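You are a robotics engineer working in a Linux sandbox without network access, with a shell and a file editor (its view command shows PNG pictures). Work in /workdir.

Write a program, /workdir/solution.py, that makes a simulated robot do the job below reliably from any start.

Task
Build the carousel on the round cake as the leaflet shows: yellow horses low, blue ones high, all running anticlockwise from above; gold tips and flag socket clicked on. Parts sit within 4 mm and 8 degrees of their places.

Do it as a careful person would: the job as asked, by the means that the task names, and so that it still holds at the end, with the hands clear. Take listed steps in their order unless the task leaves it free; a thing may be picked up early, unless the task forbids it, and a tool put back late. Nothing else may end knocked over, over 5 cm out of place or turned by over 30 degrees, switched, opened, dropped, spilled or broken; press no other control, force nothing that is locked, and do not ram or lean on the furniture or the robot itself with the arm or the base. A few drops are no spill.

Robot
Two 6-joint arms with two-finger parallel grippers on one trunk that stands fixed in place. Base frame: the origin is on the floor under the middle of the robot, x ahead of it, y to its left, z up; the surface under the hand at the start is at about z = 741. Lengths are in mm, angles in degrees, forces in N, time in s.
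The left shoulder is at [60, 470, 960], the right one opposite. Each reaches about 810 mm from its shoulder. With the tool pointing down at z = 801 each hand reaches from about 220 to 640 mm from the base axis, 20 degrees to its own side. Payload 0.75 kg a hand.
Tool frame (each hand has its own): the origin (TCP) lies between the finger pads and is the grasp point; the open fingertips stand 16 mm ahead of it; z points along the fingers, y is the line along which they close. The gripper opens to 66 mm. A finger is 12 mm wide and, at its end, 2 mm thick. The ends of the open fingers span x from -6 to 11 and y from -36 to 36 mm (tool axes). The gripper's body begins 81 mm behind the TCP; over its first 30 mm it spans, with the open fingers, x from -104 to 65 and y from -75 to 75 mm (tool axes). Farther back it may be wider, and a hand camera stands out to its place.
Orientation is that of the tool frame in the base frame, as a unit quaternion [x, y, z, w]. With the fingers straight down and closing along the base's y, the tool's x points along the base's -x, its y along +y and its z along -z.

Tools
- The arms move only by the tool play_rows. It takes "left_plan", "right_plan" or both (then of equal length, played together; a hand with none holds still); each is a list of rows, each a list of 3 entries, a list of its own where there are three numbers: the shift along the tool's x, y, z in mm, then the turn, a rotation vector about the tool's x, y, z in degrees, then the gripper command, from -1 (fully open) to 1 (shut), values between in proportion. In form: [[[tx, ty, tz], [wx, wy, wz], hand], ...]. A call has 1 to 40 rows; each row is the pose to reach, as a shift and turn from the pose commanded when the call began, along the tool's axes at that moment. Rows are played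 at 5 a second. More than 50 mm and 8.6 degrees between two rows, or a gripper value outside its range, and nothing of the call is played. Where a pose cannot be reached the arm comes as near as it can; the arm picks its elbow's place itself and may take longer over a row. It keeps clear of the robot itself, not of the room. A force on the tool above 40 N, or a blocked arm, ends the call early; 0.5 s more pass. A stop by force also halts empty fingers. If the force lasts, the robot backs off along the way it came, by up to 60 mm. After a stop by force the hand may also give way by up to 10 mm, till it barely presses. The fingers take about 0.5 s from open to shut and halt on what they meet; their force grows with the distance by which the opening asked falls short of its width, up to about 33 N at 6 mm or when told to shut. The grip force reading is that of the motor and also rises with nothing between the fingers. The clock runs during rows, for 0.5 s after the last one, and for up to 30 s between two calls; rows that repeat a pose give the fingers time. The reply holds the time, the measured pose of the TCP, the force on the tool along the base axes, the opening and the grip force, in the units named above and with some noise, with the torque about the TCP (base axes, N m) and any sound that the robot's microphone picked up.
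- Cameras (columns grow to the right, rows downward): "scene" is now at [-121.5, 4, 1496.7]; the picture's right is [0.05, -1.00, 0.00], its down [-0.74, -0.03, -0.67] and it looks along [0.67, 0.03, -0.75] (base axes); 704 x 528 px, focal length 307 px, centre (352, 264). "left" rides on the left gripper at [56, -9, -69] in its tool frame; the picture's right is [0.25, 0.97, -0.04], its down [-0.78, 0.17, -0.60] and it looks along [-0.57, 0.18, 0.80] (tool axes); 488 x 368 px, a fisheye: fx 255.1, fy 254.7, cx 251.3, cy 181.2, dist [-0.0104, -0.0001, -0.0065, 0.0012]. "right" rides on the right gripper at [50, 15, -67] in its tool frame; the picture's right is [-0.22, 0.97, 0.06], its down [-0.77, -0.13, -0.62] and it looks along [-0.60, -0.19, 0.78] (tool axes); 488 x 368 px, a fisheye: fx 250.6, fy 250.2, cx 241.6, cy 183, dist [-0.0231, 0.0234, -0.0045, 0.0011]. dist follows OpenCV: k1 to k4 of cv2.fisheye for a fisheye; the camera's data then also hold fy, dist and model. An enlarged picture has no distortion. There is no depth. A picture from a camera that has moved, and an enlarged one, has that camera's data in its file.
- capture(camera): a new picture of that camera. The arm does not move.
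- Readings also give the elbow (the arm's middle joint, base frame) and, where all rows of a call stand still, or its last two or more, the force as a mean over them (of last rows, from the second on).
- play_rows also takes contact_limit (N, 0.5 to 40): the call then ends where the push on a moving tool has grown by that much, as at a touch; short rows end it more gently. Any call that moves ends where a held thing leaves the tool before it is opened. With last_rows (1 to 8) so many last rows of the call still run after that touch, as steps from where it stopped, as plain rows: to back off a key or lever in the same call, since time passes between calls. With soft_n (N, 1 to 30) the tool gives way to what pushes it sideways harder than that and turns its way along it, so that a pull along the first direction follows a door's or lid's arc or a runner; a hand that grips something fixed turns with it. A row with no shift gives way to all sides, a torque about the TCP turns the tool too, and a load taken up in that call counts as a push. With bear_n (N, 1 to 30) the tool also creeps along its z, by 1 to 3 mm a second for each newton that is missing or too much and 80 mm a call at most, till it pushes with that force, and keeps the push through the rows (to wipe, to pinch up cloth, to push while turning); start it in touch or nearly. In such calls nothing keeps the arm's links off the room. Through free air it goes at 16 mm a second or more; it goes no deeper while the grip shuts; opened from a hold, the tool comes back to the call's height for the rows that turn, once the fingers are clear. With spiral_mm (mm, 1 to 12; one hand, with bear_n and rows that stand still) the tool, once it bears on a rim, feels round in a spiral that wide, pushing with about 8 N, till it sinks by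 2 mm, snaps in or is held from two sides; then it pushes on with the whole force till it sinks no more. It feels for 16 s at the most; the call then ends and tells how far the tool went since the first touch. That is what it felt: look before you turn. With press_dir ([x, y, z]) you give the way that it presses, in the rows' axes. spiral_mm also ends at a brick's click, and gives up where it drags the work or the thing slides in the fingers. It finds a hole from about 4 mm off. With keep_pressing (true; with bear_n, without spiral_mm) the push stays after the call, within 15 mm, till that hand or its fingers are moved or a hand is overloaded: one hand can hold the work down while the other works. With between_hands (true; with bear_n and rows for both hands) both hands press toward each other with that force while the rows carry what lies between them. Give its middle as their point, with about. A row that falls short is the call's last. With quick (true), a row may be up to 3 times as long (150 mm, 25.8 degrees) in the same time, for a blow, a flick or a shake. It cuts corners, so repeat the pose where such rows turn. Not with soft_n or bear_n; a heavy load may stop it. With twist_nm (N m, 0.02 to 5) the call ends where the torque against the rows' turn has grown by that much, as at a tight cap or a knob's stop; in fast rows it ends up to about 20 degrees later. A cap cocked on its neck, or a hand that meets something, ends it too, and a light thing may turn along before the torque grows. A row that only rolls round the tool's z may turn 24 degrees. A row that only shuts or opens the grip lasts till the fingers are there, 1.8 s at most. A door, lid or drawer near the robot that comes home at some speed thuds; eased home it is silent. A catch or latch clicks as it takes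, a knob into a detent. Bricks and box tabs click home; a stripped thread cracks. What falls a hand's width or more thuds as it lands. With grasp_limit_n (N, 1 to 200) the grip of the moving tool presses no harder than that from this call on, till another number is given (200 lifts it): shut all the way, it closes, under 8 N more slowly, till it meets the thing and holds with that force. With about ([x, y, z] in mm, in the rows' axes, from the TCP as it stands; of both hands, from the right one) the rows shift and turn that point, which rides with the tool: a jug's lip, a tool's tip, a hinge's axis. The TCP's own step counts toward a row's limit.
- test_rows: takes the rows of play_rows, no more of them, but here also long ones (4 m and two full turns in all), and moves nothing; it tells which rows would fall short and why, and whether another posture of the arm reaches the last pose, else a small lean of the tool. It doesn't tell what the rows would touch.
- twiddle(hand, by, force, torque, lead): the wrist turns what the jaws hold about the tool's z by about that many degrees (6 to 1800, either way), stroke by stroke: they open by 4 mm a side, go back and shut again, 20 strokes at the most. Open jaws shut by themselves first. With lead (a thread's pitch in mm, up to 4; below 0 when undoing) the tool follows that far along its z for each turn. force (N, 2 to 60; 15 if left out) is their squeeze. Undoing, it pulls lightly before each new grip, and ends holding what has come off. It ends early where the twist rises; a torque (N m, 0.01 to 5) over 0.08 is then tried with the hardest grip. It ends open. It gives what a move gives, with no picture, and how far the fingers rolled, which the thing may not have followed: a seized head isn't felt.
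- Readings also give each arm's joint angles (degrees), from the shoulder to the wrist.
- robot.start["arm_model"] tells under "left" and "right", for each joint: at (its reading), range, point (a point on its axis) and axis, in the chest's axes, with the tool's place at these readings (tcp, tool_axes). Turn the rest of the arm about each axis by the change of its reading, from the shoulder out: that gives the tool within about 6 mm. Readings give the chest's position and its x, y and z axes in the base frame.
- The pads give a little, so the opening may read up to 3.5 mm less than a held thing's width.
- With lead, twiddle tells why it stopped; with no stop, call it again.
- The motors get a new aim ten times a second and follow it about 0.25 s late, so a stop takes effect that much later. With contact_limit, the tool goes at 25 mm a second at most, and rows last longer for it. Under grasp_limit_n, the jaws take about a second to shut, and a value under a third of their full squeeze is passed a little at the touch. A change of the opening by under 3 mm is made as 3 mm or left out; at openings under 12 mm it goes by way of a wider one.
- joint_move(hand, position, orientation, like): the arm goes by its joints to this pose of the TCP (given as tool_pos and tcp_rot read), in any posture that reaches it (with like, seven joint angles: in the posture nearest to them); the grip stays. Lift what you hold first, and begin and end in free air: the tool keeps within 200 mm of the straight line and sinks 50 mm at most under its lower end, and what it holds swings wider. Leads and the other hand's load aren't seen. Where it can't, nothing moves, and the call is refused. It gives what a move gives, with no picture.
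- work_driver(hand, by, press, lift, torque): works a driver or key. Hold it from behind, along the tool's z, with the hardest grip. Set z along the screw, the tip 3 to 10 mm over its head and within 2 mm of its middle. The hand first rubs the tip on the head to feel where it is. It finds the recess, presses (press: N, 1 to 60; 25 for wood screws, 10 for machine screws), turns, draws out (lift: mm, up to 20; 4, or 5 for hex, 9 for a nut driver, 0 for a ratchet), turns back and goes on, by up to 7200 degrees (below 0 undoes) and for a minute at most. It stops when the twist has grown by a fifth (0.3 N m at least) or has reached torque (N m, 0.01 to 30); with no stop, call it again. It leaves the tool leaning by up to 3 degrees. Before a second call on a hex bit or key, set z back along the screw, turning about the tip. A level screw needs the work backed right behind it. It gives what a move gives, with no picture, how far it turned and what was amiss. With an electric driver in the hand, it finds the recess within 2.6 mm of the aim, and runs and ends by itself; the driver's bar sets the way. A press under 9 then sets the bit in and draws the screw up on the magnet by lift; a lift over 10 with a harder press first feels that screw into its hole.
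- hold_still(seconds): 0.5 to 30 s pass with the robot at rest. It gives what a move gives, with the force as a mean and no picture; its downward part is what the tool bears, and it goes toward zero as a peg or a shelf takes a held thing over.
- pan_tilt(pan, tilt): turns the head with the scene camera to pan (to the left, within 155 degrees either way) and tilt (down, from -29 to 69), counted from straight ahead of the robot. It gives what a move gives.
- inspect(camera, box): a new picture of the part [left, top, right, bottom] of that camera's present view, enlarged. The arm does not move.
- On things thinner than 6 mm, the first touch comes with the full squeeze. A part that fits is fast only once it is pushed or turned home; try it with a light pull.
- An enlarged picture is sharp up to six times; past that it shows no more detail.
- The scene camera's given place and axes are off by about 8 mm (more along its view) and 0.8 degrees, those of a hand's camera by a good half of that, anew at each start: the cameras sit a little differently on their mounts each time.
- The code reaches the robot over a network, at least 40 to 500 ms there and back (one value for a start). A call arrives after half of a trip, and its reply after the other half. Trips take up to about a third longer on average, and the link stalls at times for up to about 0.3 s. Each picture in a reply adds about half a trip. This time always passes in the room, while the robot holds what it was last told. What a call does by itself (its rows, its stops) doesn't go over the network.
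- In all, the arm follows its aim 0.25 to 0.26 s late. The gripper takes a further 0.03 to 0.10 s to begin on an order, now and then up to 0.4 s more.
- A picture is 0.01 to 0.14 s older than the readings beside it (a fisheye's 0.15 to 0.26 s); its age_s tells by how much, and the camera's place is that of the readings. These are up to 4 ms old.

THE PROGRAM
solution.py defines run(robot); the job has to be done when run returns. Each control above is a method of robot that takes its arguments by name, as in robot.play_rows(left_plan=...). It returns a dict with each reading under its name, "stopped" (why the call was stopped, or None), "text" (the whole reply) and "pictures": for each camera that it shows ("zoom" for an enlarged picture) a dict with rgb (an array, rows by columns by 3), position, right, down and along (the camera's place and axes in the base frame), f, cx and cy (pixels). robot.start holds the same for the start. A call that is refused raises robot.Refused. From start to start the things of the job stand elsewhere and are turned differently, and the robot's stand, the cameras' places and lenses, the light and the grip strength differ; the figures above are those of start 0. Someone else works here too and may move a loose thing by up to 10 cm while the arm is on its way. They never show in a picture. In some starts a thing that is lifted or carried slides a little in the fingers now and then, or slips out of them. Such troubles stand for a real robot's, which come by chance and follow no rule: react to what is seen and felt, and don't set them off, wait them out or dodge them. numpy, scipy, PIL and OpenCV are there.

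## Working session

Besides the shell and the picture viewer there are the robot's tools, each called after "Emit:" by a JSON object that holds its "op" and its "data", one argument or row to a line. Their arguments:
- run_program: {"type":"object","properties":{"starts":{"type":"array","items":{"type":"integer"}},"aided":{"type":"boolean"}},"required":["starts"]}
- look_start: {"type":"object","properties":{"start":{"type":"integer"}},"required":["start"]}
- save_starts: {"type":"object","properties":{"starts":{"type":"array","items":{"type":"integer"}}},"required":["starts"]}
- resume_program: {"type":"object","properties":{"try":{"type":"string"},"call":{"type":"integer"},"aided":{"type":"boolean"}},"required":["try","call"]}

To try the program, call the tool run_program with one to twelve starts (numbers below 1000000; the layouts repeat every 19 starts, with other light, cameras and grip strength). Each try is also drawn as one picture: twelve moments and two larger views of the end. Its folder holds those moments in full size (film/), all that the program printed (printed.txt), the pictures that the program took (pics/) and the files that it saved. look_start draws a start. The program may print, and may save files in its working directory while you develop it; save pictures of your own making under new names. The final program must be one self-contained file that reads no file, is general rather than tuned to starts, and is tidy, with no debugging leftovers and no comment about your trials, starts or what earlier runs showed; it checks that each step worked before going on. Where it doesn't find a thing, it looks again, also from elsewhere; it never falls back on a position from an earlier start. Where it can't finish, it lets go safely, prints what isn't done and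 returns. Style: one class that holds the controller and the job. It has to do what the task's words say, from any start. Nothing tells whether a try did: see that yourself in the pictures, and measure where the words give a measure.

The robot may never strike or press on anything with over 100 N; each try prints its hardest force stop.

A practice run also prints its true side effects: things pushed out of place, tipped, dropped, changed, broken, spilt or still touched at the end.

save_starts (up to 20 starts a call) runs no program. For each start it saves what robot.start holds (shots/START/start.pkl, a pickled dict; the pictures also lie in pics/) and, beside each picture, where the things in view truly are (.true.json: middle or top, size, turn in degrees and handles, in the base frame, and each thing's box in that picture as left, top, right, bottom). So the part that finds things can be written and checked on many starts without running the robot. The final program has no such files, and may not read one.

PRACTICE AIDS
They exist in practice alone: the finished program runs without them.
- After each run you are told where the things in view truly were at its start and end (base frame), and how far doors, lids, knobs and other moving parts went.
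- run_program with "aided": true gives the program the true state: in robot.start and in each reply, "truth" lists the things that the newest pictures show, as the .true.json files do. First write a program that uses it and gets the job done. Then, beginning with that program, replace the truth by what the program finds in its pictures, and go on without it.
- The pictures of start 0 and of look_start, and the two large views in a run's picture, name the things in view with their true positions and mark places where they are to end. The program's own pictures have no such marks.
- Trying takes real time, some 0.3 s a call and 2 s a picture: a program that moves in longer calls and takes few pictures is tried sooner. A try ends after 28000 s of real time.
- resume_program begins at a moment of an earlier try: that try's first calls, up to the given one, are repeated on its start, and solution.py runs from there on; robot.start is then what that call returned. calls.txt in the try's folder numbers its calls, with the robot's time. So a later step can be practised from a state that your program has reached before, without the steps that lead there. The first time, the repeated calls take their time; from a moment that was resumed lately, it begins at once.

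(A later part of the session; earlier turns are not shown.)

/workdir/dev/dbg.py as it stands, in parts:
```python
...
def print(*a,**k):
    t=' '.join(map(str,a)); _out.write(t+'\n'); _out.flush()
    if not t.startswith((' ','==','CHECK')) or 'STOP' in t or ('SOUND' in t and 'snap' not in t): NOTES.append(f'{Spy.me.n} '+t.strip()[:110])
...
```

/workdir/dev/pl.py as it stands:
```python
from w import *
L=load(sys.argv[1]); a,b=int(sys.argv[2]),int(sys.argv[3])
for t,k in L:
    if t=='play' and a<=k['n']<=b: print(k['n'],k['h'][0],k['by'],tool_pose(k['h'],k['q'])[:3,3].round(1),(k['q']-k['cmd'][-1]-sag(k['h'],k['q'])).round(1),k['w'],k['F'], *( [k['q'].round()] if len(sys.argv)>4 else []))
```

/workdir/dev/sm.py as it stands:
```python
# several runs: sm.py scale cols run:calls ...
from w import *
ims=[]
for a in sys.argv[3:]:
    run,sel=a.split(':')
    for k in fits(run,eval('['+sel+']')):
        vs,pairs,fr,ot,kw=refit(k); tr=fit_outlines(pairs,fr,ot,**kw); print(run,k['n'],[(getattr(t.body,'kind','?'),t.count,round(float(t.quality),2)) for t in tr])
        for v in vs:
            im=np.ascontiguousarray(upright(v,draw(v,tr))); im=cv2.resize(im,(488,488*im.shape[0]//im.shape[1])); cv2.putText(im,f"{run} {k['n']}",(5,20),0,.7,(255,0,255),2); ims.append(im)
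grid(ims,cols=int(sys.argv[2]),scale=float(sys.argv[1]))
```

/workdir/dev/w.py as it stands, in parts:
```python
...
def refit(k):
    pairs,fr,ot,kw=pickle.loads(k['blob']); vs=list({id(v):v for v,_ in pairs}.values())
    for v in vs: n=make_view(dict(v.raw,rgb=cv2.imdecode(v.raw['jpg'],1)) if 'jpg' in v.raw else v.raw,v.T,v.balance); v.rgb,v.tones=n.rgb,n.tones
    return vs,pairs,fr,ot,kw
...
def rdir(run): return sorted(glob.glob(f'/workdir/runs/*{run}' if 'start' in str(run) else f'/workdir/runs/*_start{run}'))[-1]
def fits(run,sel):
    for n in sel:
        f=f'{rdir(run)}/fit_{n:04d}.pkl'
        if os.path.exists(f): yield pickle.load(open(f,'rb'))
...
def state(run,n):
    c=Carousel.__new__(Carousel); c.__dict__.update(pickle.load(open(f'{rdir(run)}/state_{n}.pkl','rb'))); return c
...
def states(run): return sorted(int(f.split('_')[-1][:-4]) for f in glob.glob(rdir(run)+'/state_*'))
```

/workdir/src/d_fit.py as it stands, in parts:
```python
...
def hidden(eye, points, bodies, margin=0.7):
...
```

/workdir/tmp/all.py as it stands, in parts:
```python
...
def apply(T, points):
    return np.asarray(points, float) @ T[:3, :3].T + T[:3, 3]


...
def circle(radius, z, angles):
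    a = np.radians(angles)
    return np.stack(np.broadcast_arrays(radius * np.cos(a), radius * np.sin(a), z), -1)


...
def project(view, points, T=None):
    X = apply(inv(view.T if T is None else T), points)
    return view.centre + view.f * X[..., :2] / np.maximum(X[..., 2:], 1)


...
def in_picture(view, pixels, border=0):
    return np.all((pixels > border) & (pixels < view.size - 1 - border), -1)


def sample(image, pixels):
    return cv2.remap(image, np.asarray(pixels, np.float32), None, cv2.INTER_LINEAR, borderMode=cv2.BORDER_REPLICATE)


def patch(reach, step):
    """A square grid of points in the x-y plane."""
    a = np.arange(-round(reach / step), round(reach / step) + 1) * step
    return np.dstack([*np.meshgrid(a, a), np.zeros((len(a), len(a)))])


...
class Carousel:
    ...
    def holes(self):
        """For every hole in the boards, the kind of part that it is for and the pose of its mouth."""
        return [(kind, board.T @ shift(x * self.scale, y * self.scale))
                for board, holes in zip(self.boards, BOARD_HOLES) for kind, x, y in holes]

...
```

```bash
cd /workdir/dev; cat > k33.py <<'E'
import glob,re,numpy as np
for f in sorted(glob.glob('/workdir/runs/03[1-5]*/debug.txt')+glob.glob('/workdir/runs/04*/debug.txt')):
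    o=[];last=None
    for l in open(f):
        m=re.match(r'== \d+ (.*) (left|right) cost',l)
        if m: kind=m[1]; last=np.zeros(6)
        if l.startswith((' took','  j ')):
            g=[x for x in re.findall(r'\[(.*?)\]',l)]; g=np.array(g[0 if 'took' in l else -1].split(),float)
            if len(g)!=6: continue
            d=g-last; last=g; z=0 if 'took' in l else float(re.findall(r'\[(.*?)\]',l)[0].split()[2])
            if z>=0 and (np.linalg.norm(d[:3])>4.5 or abs(d[4])>5): o.append('%s@%s %s'%(kind,l.split()[1],d[[0,2,4]].round()))
    if o: print(f.split('/')[-2],*o,sep=' | ')
E
python k33.py | cut -c1-200; python pl.py 042_start87 180 196 | cut -c1-200; python sm.py 0.7 4 042_start87:170,172,189,191
```

```text
031_start105 | tip@1136 [ 1. -1.  6.] | socket@1172 [ 3. -4. -3.]
031_start43 | pole@247 [ 0.  0. -5.] | pole@338 [ 0. -0.  6.] | tall spacer@406 [ 1. -5. -0.] | yellow horse@574 [1. 1. 7.] | canopy@1219 [-1.  1. -7.]
031_start45 | pole@170 [-1.  1.  5.]
031_start46 | short spacer@439 [-0.  1.  6.]
032_start50 | short spacer@473 [0. 1. 7.] | short spacer@477 [ 0. -1. -7.]
032_start51 | short spacer@427 [-1.  4.  9.]
032_start52 | blue horse@802 [ 3.  4. -1.]
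033_start105 | socket@973 [ 1. -5. -4.]
033_start40 | yellow horse@511 [ 4.  7. 15.]
033_start55 | pole@285 [ 1. -2. -8.]
181 l step [ 462.5 -131.1  972. ] [-0.  -1.   0.4 -0.3 -0.4  0.4] 1.1 [-13.2, 18.0, -2.8]
182 l glide [ 243.7  469.5 1117.5] [-0.4  0.2 -0.4  0.2 -0.1  0.1] 1.0 [4.4, -1.7, 4.0]
184 r glide [ 242.5 -470.1 1119.6] [ 0.4  0.1  0.5 -0.   0.1 -0.3] 65.9 [0.5, 0.8, -4.8]
190 l glide [563.6 228.1 917.6] [-0.  -0.8 -0.4  0.2  0.3 -0.2] 1.0 [1.6, 0.4, 4.5]
192 l step [564.  226.  911.6] [-0.4 -0.7  0.3  0.3  0.1 -0.3] 1.0 [-9.8, 5.0, 0.3]
193 l step [568.7 227.9 905.4] [-0.1 -1.5 -0.8  0.3 -0.2  0.7] 1.0 [-1.1, -0.5, 8.2]
194 l step [572.  226.5 904.9] [ 0.5 -2.1 -1.2  1.  -0.5  0.1] 1.1 [0.3, 0.3, 12.4]
195 l open_to [565.8 226.6 887. ] [ 0.2 -0.7 -0.6  0.5 -0.2  0.1] 16.1 [1.3, 0.3, 3.3]
196 l step [565.9 225.9 921.9] [-0.1  0.7  0.4  0.1 -0.3 -0.1] 16.1 [0.2, -1.1, -5.7]
042_start87 172 [('pole', 267, 1.0), ('pole', 250, 0.99), ('pole', 78, 1.0), ('?', 0, 0.0), ('?', 80, 1.0), ('?', 37, 1.0)]
042_start87 189 [('pole', 152, 0.82)]
042_start87 191 [('pole', 276, 1.0)]Traceback (most recent call last):
  File "/workdir/dev/k33.py", line 10, in <module>
    d=g-last; last=g; z=0 if 'took' in l else float(re.findall(r'\[(.*?)\]',l)[0].split()[2])
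      ~^~~~~
TypeError: unsupported operand type(s) for -: 'float' and 'NoneType'
```

```bash
cd /workdir/dev; sed -i 's/o=\[\];last=None/o=[];last=np.zeros(6);kind=""/' k33.py; python k33.py | cut -c1-200 | tail -n +11
```

```text
034_start117 | pole@225 [ 1.  1. -6.]
035_start103 | tall spacer@382 [ 1. -5. -2.]
035_start124 | pole@208 [ -0.  12. -10.] | pole@216 [ -8. -17.  10.] | pole@224 [-3.  1.  7.] | pole@230 [0. 2. 9.] | pole@238 [ 0.  2. 12.] | pole@253 [ 1.  1. 10.] | pole@259 [2. 2. 8.]
035_start58 | canopy@748 [3. 3. 0.]
035_start62 | pole@297 [-0.  0.  5.]
040_start43 | pole@222 [0. 2. 5.] | pole@262 [1. 2. 5.] | tip@841 [-0.  2.  7.]
040_start62 | yellow horse@574 [ 1. -0. 12.] | yellow horse@582 [-1. -3.  9.]
040_start64 | blue horse@593 [ 0.  0. -5.]
040_start67 | socket@1015 [ 1. -7. -3.]
041_start63 | short spacer@432 [-0.  2.  5.]
041_start72 | yellow horse@516 [ 8.  7. 13.] | yellow horse@521 [ 3. -1.  6.]
041_start73 | tall spacer@330 [-2.  5.  1.]
041_start77 | canopy@756 [ 4.  7. -0.]
041_start78 | flag@993 [-1. -0.  6.]
042_start81 | yellow horse@499 [ 0.  1. -7.] | yellow horse@570 [  2.  -2. -18.] | yellow horse@576 [-0.  2. -8.]
042_start87 | pole@172 [ 4. -5. -8.]
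042_start88 | blue horse@642 [ 1. -0.  6.] | tip@934 [ 1. -1.  6.]
```

View /workdir/tmp/a.png

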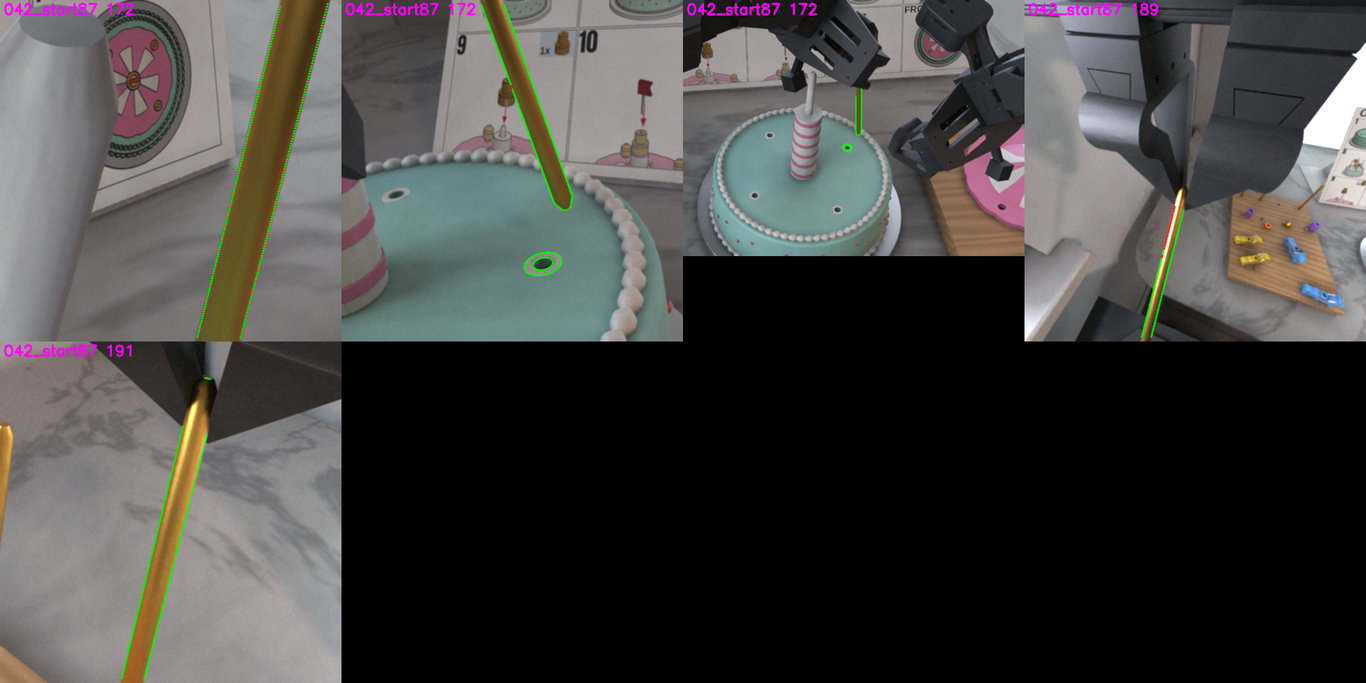

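```bash
cd /workdir/dev; cat xd.py; cat > k34.py <<'E'
from w import *
R={}
for run in('042_start79','042_start80','042_start84','042_start85','041_start70'):
    c=state(run,states(run)[0]); H=c.holes(); st=states(run)
    ns=sorted(int(f[-8:-4]) for f in glob.glob(rdir(run)+'/fit_*'))
    for k in fits(run,ns):
        pairs,fr,ot,kw=pickle.loads(k['blob']); todo=[]
        for j,v in enumerate({id(v):v for v,_ in pairs}.values()):
            for kind,m in H:
                if 0<apply(inv(v.T),m[:3,3])[2]<300 and in_picture(v,project(v,apply(m,circle(12 if kind=='column' else 6,0,range(0,360,45))))).all() and all(norm((p.T-m)[:3,3]+[0,0,19])>12 for p in ot) and not hidden(v.T[:3,3],apply(m,circle(4,2,range(0,360,90))),ot).any(): todo.append((j,kind,m))
        if not todo: continue
        vs=refit(k)[0]
        for j,kind,m in todo:
            v=vs[j]; g=patch(14 if kind=='column' else 7,.1); b=sample(v.tones[...,2],project(v,apply(m,g*c.scale))); hi=np.percentile(b,70)
            n,L,S,C=cv2.connectedComponentsWithStats(np.uint8(b<hi-.3))
            if n>1:
                i=1+S[1:,4].argmax(); (x,y),r=cv2.minEnclosingCircle(np.float32(g[L==i][:,:2])); R.setdefault(kind,[]).append((r,x,y))
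for k,v in R.items(): print(k,len(v),np.percentile(v,[20,50,80],axis=0).T.round(2).tolist())
E
python k34.py
```

```text
DROPS=set(KIT)
def _take(c,part,reach):
    c.grip(part,reach); arm=reach.arm
    part.mouth, part.askew, part.mishaps = None, False, 0
    if part.kind in DROPS:
        DROPS.remove(part.kind); print('DROP',part.kind)
        c.step(arm, shift(z=40) @ arm.T, learn=False)
        c.open_to(arm,arm.hold.width+5); c.open_to(arm,0)
    c.step(arm, shift(z=HOVER) @ arm.T, learn=False)
Carousel.take=_take
def experiment(c):
    c.build(); judge(c); print('DONE',sum(bool(s.part) for s in c.seats),c.reply['t'])
pole 49 [[3.44, 3.6, 3.74], [-0.68, 0.19, 0.67], [0.17, 0.89, 1.55]]
column 11 [[8.42, 8.5, 9.64], [0.0, 1.12, 1.44], [0.24, 0.94, 1.66]]
```

```bash
cd /workdir; ls; wc -l src/*; cat src/q_work.py
```

```text
__pycache__
dev
pics
runs
shots
solution.py
src
start0
tmp
   165 src/a_geom.py
   164 src/b_pics.py
   107 src/c_shapes.py
   220 src/d_fit.py
    56 src/e_room.py
    54 src/f_holds.py
   282 src/m_ctl.py
   107 src/n_travel.py
   265 src/o_survey.py
   189 src/p_plan.py
   470 src/q_work.py
     3 src/z_run.py
  2082 total

    # ------------------------------------------------------------ taking a part and putting it down

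    def settle(self, arm, T, tolerance):
        """Steps toward the pose T, which is that of the held part if there is one, until it is near enough."""
        grasp = arm.grasp if arm.held else np.eye(4)
        for _ in range(5):
            self.step(arm, T @ inv(grasp))
            if norm(difference(T, arm.T @ grasp)[:3] / tolerance) < 1:
                break

    def carry_to(self, arm, T, **options):
        self.step(arm, T @ inv(arm.grasp), **options)

    @staticmethod
    def in_hand(arm, slack):
        """How the held part may be off between the pads; if it slides, it does so downward."""
        pivot = shift(*(arm.T @ PAD)[:3, 3]) @ frame(UP, np.cross(arm.T[:3, 1], UP))
        return freedom([arm.held], pivot, (1.2 * min(slack, 1.5), 0.4, 1.2 * slack), (1.2, 2.5 * slack, 1.2))

    def look_at_part(self, arm, part, enough):
        """Measures a part from close by. Unless it fits well enough, no other pose may explain the picture better."""
        quality = self.observe([arm], [part], [self.looseness(part)], self.points_of(part), 10)[0, 0]
        if quality < enough and not part.seated:
            self.parts = without(self.parts, part)
            rivals = self.spot(self.shoot(arm, self.points_of(part), 70), part.kind, True)
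            rivals = [rival for rival in rivals if rival.quality > quality + 0.1
                      and (rival.T[:3, 2] @ part.T[:3, 2] < 0.98 or norm(self.middle(rival) - self.middle(part)) > 4)]
            if quality < 0.5 or rivals:
                self.lose(part)
                self.adopt(rivals, 1)
                raise RuntimeError(f"the {part.kind} is not where it was seen")
            self.parts.append(part)
        return quality

    def look_in_hand(self, arm):
        """Measures how the part sits between the pads; False if it cannot be made out."""
        part, grasp, fits = arm.held, arm.grasp, [(0.55, arm.grasp)]
        for slack in (1, 3, 8):
            quality = self.observe([arm], [part], [self.in_hand(arm, slack)], self.points_of(part), 8 * slack)[0, 0]
            fits.append((quality - (slack - 1) / 70, arm.grasp))
            arm.grasp, part.T = grasp, arm.T @ grasp
            if quality > (0.8 if self.height(part.kind) > 100 else 0.55):
                break
        quality, arm.grasp = max(fits, key=lambda fit: fit[0])
        part.T = arm.T @ arm.grasp
        return quality > 0.55

    def grip(self, part, reach):
        """Comes down on the part, looking twice, and closes the fingers on it."""
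        arm, hold, part.T = reach.arm, reach.hold, reach.T
        arm.hold = self.last_hold = hold
        self.open_to(arm, max(50, hold.width + 10))
        self.travel(arm, self.reading_for(arm, shift(z=HOVER) @ part.T @ hold.T))
        is_sure = self.look_at_part(arm, part, 0.7) > 0.8 and is_upright(part.T)
        self.open_to(arm, hold.width + 10)
        self.step(arm, shift(z=25) @ part.T @ hold.T)
        self.step(arm, shift(z=6) @ part.T @ hold.T)
        self.look_at_part(arm, part, 0.5 if is_sure else 0.7)
        self.settle(arm, part.T @ hold.T, (1.2, 1.2, 1.5))
        self.open_to(arm, 0, grasp_limit_n=SQUEEZE.get(part.kind, 22))
        if arm.opening < 1 or abs(arm.opening + 1.6 - hold.width) > max(3, hold.width / 8):
            self.open_to(arm, hold.width + 10)
            if not part.seated:
                self.lose(part)
            raise RuntimeError(f"the fingers did not close on the {part.kind}")
        arm.held, arm.grasp, arm.least_opening = part, inv(arm.T) @ part.T, max(1, arm.opening - 4)
        arm.grasp[1, 3] -= (arm.grasp @ hold.T @ PAD)[1, 3]

    def take(self, part, reach):
        self.grip(part, reach)
        part.mouth, part.askew, part.mishaps, part.origin = None, False, 0, nudged(part.T, -reach.arm.bias)
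        self.step(reach.arm, shift(z=HOVER) @ reach.arm.T, learn=False)

    def let_go(self, arm):
        arm.held = None
        self.open_to(arm, arm.hold.width + 10)
        self.withdraw(arm)

    @staticmethod
    def slide(arm, hold):
        """How far the held part is from a hold; up to 1, that changes little for the hand."""
        return norm(difference(arm.grasp @ hold.T @ PAD, PAD) / [4, 4, 4, 6, 6, 6])

    def present_hold(self, arm):
        """The hold as it was planned or, if the part has slid far in the fingers, as it is."""
        return arm.hold if self.slide(arm, arm.hold) < 1 else Record(T=inv(arm.grasp), width=arm.hold.width, cost=0)

    def put_down(self, arm, at_seat):
        """Sets the held part down: best on a spot from which it can go on to its seat, at worst where it was taken."""
        part, hold, best = arm.held, self.present_hold(arm), Record(cost=np.inf)
        for site in self.stages(part, at_seat)[0]:
            reach = self.best_reach(arm, hold, site)
            reach.cost += min(site.onward, 200) + getattr(reach, "drop", 0)
            best = min(best, reach, key=lambda choice: choice.cost)
        if best.cost == np.inf:
            site = self.site_of_part(self.new_part(part.kind, part.origin), self.maps(part))
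            site.poses = [part.origin]
            best = self.best_reach(arm, hold, site)
        require(best.cost < np.inf, f"there is no free spot for the {part.kind}")
        T = shift(z=best.drop) @ best.T
        self.travel(arm, self.reading_for(arm, shift(z=30) @ T @ inv(arm.grasp)))
        self.look_in_hand(arm)
        self.settle(arm, shift(z=24) @ T, (1, 1, 5))
        self.carry_to(arm, shift(z=8) @ T, learn=False, stride=4)
        self.carry_to(arm, shift(z=-1.5) @ T, learn=False, stride=3)
        part.T = shift(*(part.T - T)[:2, 3]) @ best.T
        self.let_go(arm)

    # ------------------------------------------------------------ fitting a part

    @staticmethod
    def top_of(part):
        return apply(part.T, UP * max(piece.points[:, 2].max() for piece in part.pieces))

    def sway(self, seat, slack):
        """How a seat's guide may be off. One that is nearly all covered stays as it was last seen."""
        guide = seat.guide.part
        capped = any(arm.held and norm(arm.held.T[:3, 3] + 5 * UP - self.top_of(guide)) < 6 for arm in self.arms)
        scope = 0.15 if seat.kind == "canopy" else 0.3 if capped and seat.kind in CLICKED else 1
        tall = self.top_of(guide)[2] > self.cake.T[2, 3] + 20
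        lean, lift = (1.0, slack ** 2) if tall else (0.2, 1)
        return freedom([guide], shift(*guide.T[:2, 3], self.cake.T[2, 3] - 15),
                       0.4 * scope * np.array([1, 1, lift]), (lean * scope, lean * scope, 0))

    def look_at_joint(self, seat, reach):
        """Measures the held part and its guide. Gives the part's foot as seen from the guide's top."""
        arm, part, guide = reach.arm, reach.arm.held, seat.guide.part
        eyes = [arm, self.other(arm)] + ([None] if reach.blind or seat.kind in ("column", "pole", "canopy") else [])
        is_pole, last_seen = seat.kind == "pole", guide.T
        for slack in (1, 3, 8) if is_pole else (1, 3):
            points = np.r_[[self.top_of(guide) - 10 * UP], self.points_of(part)[self.skins[part.kind][:, 2] < 55]]
            seen, guide_seen = self.observe(eyes, [part, guide], [self.in_hand(arm, slack), self.sway(seat, slack)], points, 10 * slack) > 0.55
            if norm((self.top_of(guide) - seat.T[:3, 3])[:2]) > GUIDE_PLAY:
                guide.T = last_seen
                break
            is_sure = seen[1] and seen.sum() > 1 or slack > 1 and seen[is_pole:].any()
            if is_sure and (guide_seen.any() or part.T[2, 3] < self.top_of(guide)[2]):
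                require(self.slide(arm, reach.hold) < 2.5, f"the {part.kind} has slid in the fingers")
                return part.T[:3, 3] - self.top_of(guide)
        raise RuntimeError(f"the {part.kind} could not be made out over its place")

    def over(self, seat, reach, gap):
        """The pose of the held part with its foot so far above its guide's top: upright, as far as the arm allows."""
        arm, upright = reach.arm, pose(reach.T[:3, :3], self.top_of(seat.guide.part) + gap * UP)
        as_planned = difference(upright @ reach.hold.T, upright @ inv(arm.grasp)) * [0, 0, 0, 1, 1, 1]
        leaning = [nudged(upright, as_planned * share) for share in np.linspace(0, 1, 5)]
        return next((T for T in leaning if joint_room(joints_for(arm.hand, T @ inv(arm.grasp))) > 0), leaning[-1])

    def near_over(self, seat, reach, gap):
        """Like over, but a slight lean is left as it is, since turning the hand unsettles the arm."""
        goal = self.over(seat, reach, gap)
        lean = difference(reach.arm.held.T, goal) * [0, 0, 0, 1, 1, 1]
        allowed = 2 if self.height(seat.kind) < 38 or seat.kind == "flag" else 0.6
        return nudged(goal, lean * allowed / max(norm(lean), allowed))

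    def engage(self, seat, reach):
        """Lines the part up with its guide and lowers it until it has entered; a tight fit only has to be centred.

        After two misses it tries a little to the side."""
        arm, misses, waits, lowered = reach.arm, 0, 0, False
        while misses < 6 and waits < 10:
            aim = circle(1.3 * (misses > 1), 0, 90 * misses)
            offset = self.look_at_joint(seat, reach) - aim
            aside, gap = norm(offset[:2]), offset[2]
            if seat.kind in CLICKED and (self.clicked or aside < 4 and gap < -1.5 or lowered and aside < 1.3):
                return
            if aside < 2 and gap < -3.2 or aside < 4.5 and gap < -4.5:
                return
            if lowered and (gap > -1.5 or aside > 2):
                self.carry_to(arm, self.near_over(seat, reach, 8), learn=False)
                misses, waits, lowered = misses + 1, 0, False
                continue
            lowered = lowered or aside < 0.7 + 0.07 * waits and gap < 7.5
            if lowered:
                self.carry_to(arm, shift(*aim) @ self.near_over(seat, reach, -6.5), learn=False, stride=3)
            else:
                self.settle(arm, shift(*aim) @ self.near_over(seat, reach, 4.5), (0.7, 0.7, 5))
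            waits += 1
        raise RuntimeError(f"the {seat.kind} would not go in")

    def lower(self, arm, start, end):
        """Slides the held part down its guide, a stretch at a time, as long as it follows; a long arm lags more."""
        lag = max(8, norm(end[:3, 3] - SHOULDER[arm.hand]) / 50)
        for share in np.linspace(0, 1, int(abs(start - end)[2, 3] / 25) + 2)[1:]:
            goal = nudged(start, difference(end, start) * share)
            self.carry_to(arm, goal, learn=False, stride=4)
            require((arm.held.T - goal)[2, 3] < lag, f"the {arm.held.kind} stuck on its way down")

    def thread_canopy(self, seat, reach):
        """Brings the canopy's holes over the tops of the poles, however these lean, and lowers it on to them.

        If a pole catches beside its hole, the canopy is stirred round until the pole has found it."""
        arm, tops = reach.arm, np.array([self.top_of(other.part) for other in self.seats if other.kind == "pole"])
        level = pose(reach.T[:3, :3], [*reach.T[:2, 3], tops[:, 2].mean()])

        def placed(x):
            return nudged(level, np.r_[x[:2], 0, 0, 0, x[2]])

        best = least_squares(lambda x: np.r_[cdist(tops, apply(placed(x), RINGS * self.scale)).min(1) ** 2, x[:2]], np.zeros(3)).x
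        self.lower(arm, arm.held.T, shift(z=8) @ placed(best))
        self.look_at_joint(seat, reach)
        self.settle(arm, shift(z=4) @ placed(best), (1, 1, 3))
        down = shift(z=-8) @ placed(best) @ inv(arm.grasp)
        for offsets in [[], *(circle(radius, 1, range(0, 361, 60)) for radius in (2, 3, 4))]:
            for offset in [*offsets, (0, 0, 0)]:
                self.step(arm, shift(*offset) @ down, learn=False, stride=3)
            self.look_at_joint(seat, reach)
            if apply(arm.held.T, RINGS * self.scale)[:, 2].max() < level[2, 3] - 3:
                self.step(arm, shift(z=9 + (reach.T - level)[2, 3]) @ down, learn=False, stride=3)
                return

    def watch(self, arm, target, radius, tool_poses=(), dip=22):
        """Takes a free hand to where it sees the target."""
        post = self.lookout(arm, target, radius, tool_poses, dip)
        if post is None or self.route(arm, post) is None:
            self.clear_hands()
            post = self.lookout(arm, target, radius, tool_poses, dip)
        require(post is not None, f"the {arm.hand} hand found no place to look from")
        self.open_to(arm, 66)
        self.travel(arm, post)

    def insert(self, seat, reach, end):
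        arm, self.clicked = reach.arm, False
        self.engage(seat, reach)
        if seat.kind in CLICKED:
            self.press(arm)
            require(self.clicked or self.look_at_joint(seat, reach)[2] < -1.5, f"the {seat.kind} did not click on")
        elif seat.kind == "canopy":
            self.thread_canopy(seat, reach)
        else:
            self.lower(arm, self.over(seat, reach, -6.5), end)

    def fit(self, seat, reach):
        """Brings the held part to its seat while the other hand watches."""
        arm, part, mark = reach.arm, reach.arm.held, self.top_of(seat.guide.part)
        end = shift(z=reach.drop + 1) @ reach.T
        stops = [T @ inv(arm.grasp) for T in (self.over(seat, reach, 4), self.over(seat, reach, 50), end)]
        target, radius = (mark - 50 * UP, 90) if seat.kind == "canopy" else (mark, 8)
        for _ in range(2):
            self.watch(self.other(arm), target, radius, stops, 35 if seat.kind in STICKS else 22)
            if self.route(arm, self.reading_for(arm, self.over(seat, reach, 15) @ inv(arm.grasp))):
                break
            self.clear_hands()
        if reach.blind:
            self.observe([self.other(arm), None], [seat.guide.part], [self.sway(seat, 1)], mark - 10 * UP, 30)
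        self.travel(arm, self.reading_for(arm, self.over(seat, reach, 15) @ inv(arm.grasp)))
        try:
            self.insert(seat, reach, end)
        except RuntimeError:
            if arm.held:
                raise
            self.parts.append(self.lost.pop())  # What slips out here may well have dropped into its seat.
        part.T = seat.T = reach.T
        part.seated, seat.part, seat.checked, seat.is_fast = True, part, False, self.clicked or seat.kind not in CLICKED
        self.let_go(arm)

    # ------------------------------------------------------------ checking

    def check_seat(self, seat):
        """Measures a part that was just fitted, if need be from other places. If it is not there, the seat is empty."""
        part = seat.part
        for slack in (1, 2, 6):
            part.T = seat.T
            eyes = self.arms + [None] * (slack > 1)
            if self.observe(eyes, [part], [self.looseness(part, slack)], self.points_of(part), 8 * slack).max() > 0.6:
                seat.checked = True
                return
            if slack == 1:
                self.clear_hands()
                for arm in self.arms:
                    self.watch(arm, self.middle(part), 15)
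        seat.part = None
        self.lose(part)
        raise RuntimeError(f"the {seat.kind} is not in its place")

    def review(self, seats):
        """Measures the parts in these seats, with the head and the free hands."""
        parts = [seat.part for seat in seats]
        eyes = [arm for arm in self.arms if not arm.held]
        for arm in eyes:
            self.watch(arm, self.cake.T[:3, 3] + 40 * UP, 110)
        self.observe([*eyes, None], parts, [self.looseness(part) for part in parts], np.concatenate(list(map(self.points_of, parts))), 5)
        self.clear_hands()

    @staticmethod
    def sits_badly(seat):
        error = difference(seat.part.T, seat.T)
        return error[2] > (4.5 if seat.is_fast else 2.5) or not is_round(seat.kind) and abs(error[5]) > 5.5

    def correct(self, seat):
        """Takes hold of a part that sits badly, and presses it home or turns it right."""
        part, right = seat.part, seat.T @ inv(seat.part.T)
        site = self.site_of_part(part, self.maps(part, seat.guide.part))
        reaches = [reach for reach in self.reaches(seat.kind, site)
                   if reach.cost < np.inf and self.ease(reach.arm, right @ reach.T @ reach.hold.T, reach.hold, site) < np.inf]
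        require(reaches, f"no hand can set the {seat.kind} right")
        reach = min(reaches, key=lambda choice: choice.cost)
        self.grip(part, reach)
        self.clicked, seat.checked, reach.T = False, False, right @ reach.T
        try:
            if seat.kind in CLICKED:
                self.press(reach.arm)
                seat.is_fast |= self.clicked
            elif seat.kind == "canopy":
                self.thread_canopy(seat, reach)
            else:
                self.carry_to(reach.arm, shift(z=1) @ reach.T, learn=False, stride=3)
        finally:
            self.let_go(reach.arm)

    @staticmethod
    def fork_at(fork, T, distance=0):
        """The tool's pose for a fork round a horse at the pose T, drawn back by a distance."""
        return shift(*apply(T, fork.point) - distance * unit(fork.T[:3, 2] * [1, 1, 0])) @ fork.T

    def choose_fork(self, seat):
        """The roomiest way to set the open fingers round the nose or the tail of a horse under the canopy."""
        horse, roof = seat.part, [other.part for other in self.storeys[1] if other.part]
        site = Record(maps=Record(palm=self.space(roof), fingers=self.space([*roof, horse], True)), rise=0)
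        beyond = seat.T @ turn("z", -7 * np.sign(difference(horse.T, seat.T)[5]))
        rim, best = roof[0].pieces[0].points[:, 0].max(), Record(cost=np.inf)
        for arm, (point, azimuth, tilt) in product(self.arms, HORSE_FORKS):
            fork = Record(arm=arm, point=np.multiply(point, self.scale), width=13, cost=abs(wrapped(azimuth, 180)) / 8,
                          T=tool_at(0, 0, bearing(horse.T[:, 0]) + azimuth, tilt, 7))
            for T in self.fork_at(fork, horse.T), self.fork_at(fork, beyond), self.fork_at(fork, horse.T, FORK_RUN):
                points = apply(inv(roof[0].T) @ T, np.r_[arm.palm_skin, self.finger_points(fork.width + 10)])
                gap = np.maximum(norm(points[:, :2], axis=1) - rim, -points[:, 2]).min()
                fork.cost += self.ease(arm, T, fork, site) + 8 / gap if gap > 3 else np.inf
            best = min(best, fork, key=lambda choice: choice.cost)
        require(best.cost < np.inf, f"no hand can turn the {seat.kind}")
        return best

    def turn_horse(self, seat):
        """Pushes one end of a horse under the canopy across, bit by bit, until the horse runs true."""
        fork = self.choose_fork(seat)
        arm, horse = fork.arm, seat.part

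        def look():
            seen = self.observe([arm, None], [horse], [self.looseness(horse)], self.points_of(horse), 10)[0, 0] > 0.6
            require(seen, f"the {seat.kind} could not be made out")
            return abs(difference(horse.T, seat.T)[5])

        self.open_to(arm, fork.width + 10)
        self.travel(arm, self.reading_for(arm, self.fork_at(fork, horse.T, FORK_RUN)))
        try:
            for distance in (35, 16, 0):
                stroke = 7 + look() / 2
                self.settle(arm, self.fork_at(fork, horse.T, distance), 1.5)
            start = arm.T
            for _ in range(10):
                if look() < 3.5 or norm((arm.T - start)[:2, 3]) > stroke:
                    break
                self.step(arm, shift(*1.8 * unit((seat.T - horse.T)[:2, 0] * fork.point[0])) @ arm.T, learn=False, stride=1)
            self.settle(arm, self.fork_at(fork, horse.T), 1.5)
        finally:
            self.step(arm, self.fork_at(fork, horse.T, FORK_RUN), learn=False)
        look()

    # ------------------------------------------------------------ the job

    def advance(self, seat):
        """Takes a part and fits it, or puts it down where it can be taken in a better way."""
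        if not any(arm.held for arm in self.arms):
            self.survey()
            if self.missing(seat.kind):
                self.search(seat.kind)
            self.take(*self.choose(seat))
        arm = next(arm for arm in self.arms if arm.held)
        seen, site = self.look_in_hand(arm), self.site_of_seat(seat)
        reach = self.best_reach(arm, self.present_hold(arm), site)
        patience = 1 + seen * (4 if seat.kind in STICKS else 2)
        if reach.cost < np.inf and arm.held.mishaps < patience:
            arm.held.mishaps += 1
            self.fit(seat, reach)
        else:
            self.put_down(arm, self.costs(seat.kind, [site])[0])

    def fill(self, seat):
        """Works on a seat until its part is seen to sit well. A part that stays a little off is left so."""
        self.setbacks = corrections = 0
        for _ in range(24):
            try:
                if seat.part and not seat.checked:
                    self.check_seat(seat)
                if seat.part and (corrections == 3 or not self.sits_badly(seat)):
                    return
                for arm in self.arms:
                    if arm.held:
                        self.look_in_hand(arm)
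                self.clear_hands()
                self.follow_cake()
                if seat.part:
                    corrections += 1
                    is_covered = "horse" in seat.kind and self.storeys[1][0].part
                    (self.turn_horse if is_covered else self.correct)(seat)
                    continue
                self.advance(seat)
            except self.troubles as trouble:
                print(f"{seat.kind}: {trouble}")
                self.setbacks += 1
                self.last_hold.cost += 2
                if self.setbacks == 9:
                    break
        raise RuntimeError(f"the {seat.kind} could not be fitted")

    def inspect_and_mend(self, seats):
        """Looks over what has been built and sets right what is out of true, until a look finds no fault."""
        for attempt in range(3):
            self.setbacks = attempt
            try:
                self.clear_hands()
                self.follow_cake()
                self.review(seats)
            except self.troubles as trouble:
                print(f"review: {trouble}")
                continue
            if not any(map(self.sits_badly, seats)):
                return
            for seat in seats:
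                self.fill(seat)

    def prepare(self):
        for _ in range(3):
            try:
                self.calibrate()
                self.build_models()
                self.find_boards()
                self.list_seats()
                return
            except self.troubles as trouble:
                print(f"looking round: {trouble}")
        raise RuntimeError("the table could not be made out")

    def assemble(self):
        """Builds and looks over both storeys; the horses are looked over twice, since pressing on the poles may turn them."""
        horses = [seat for seat in self.seats if "horse" in seat.kind]
        for storey, also in zip(self.storeys, ([], horses)):
            for seat in storey:
                self.fill(seat)
            self.inspect_and_mend(storey + also)

    def leave(self):
        """Puts down what is still held and takes the hands away."""
        for _ in range(3):
            try:
                self.clear_hands()
                for arm in self.arms:
                    if arm.held:
                        self.put_down(arm, 0)
                        self.clear_hands()
                return
            except self.troubles as trouble:
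                print(f"leaving: {trouble}")

    def build(self):
        try:
            self.prepare()
            self.assemble()
        except self.troubles as trouble:
            print(f"Giving up: {trouble}.")
        if not self.seats:
            print("Not done: nothing has been built.")
            return
        self.leave()
        fitted = [seat for seat in self.seats if seat.part]
        faults = ([f"a {seat.kind} is not fitted" for seat in without(self.seats, *fitted)]
                  + [f"a {seat.kind} sits badly" for seat in fitted if self.sits_badly(seat)]
                  + [f"a {seat.kind} has not clicked on" for seat in fitted if not seat.is_fast])
        print(f"Not done: {'; '.join(faults)}." if faults else "The carousel is built.")
```

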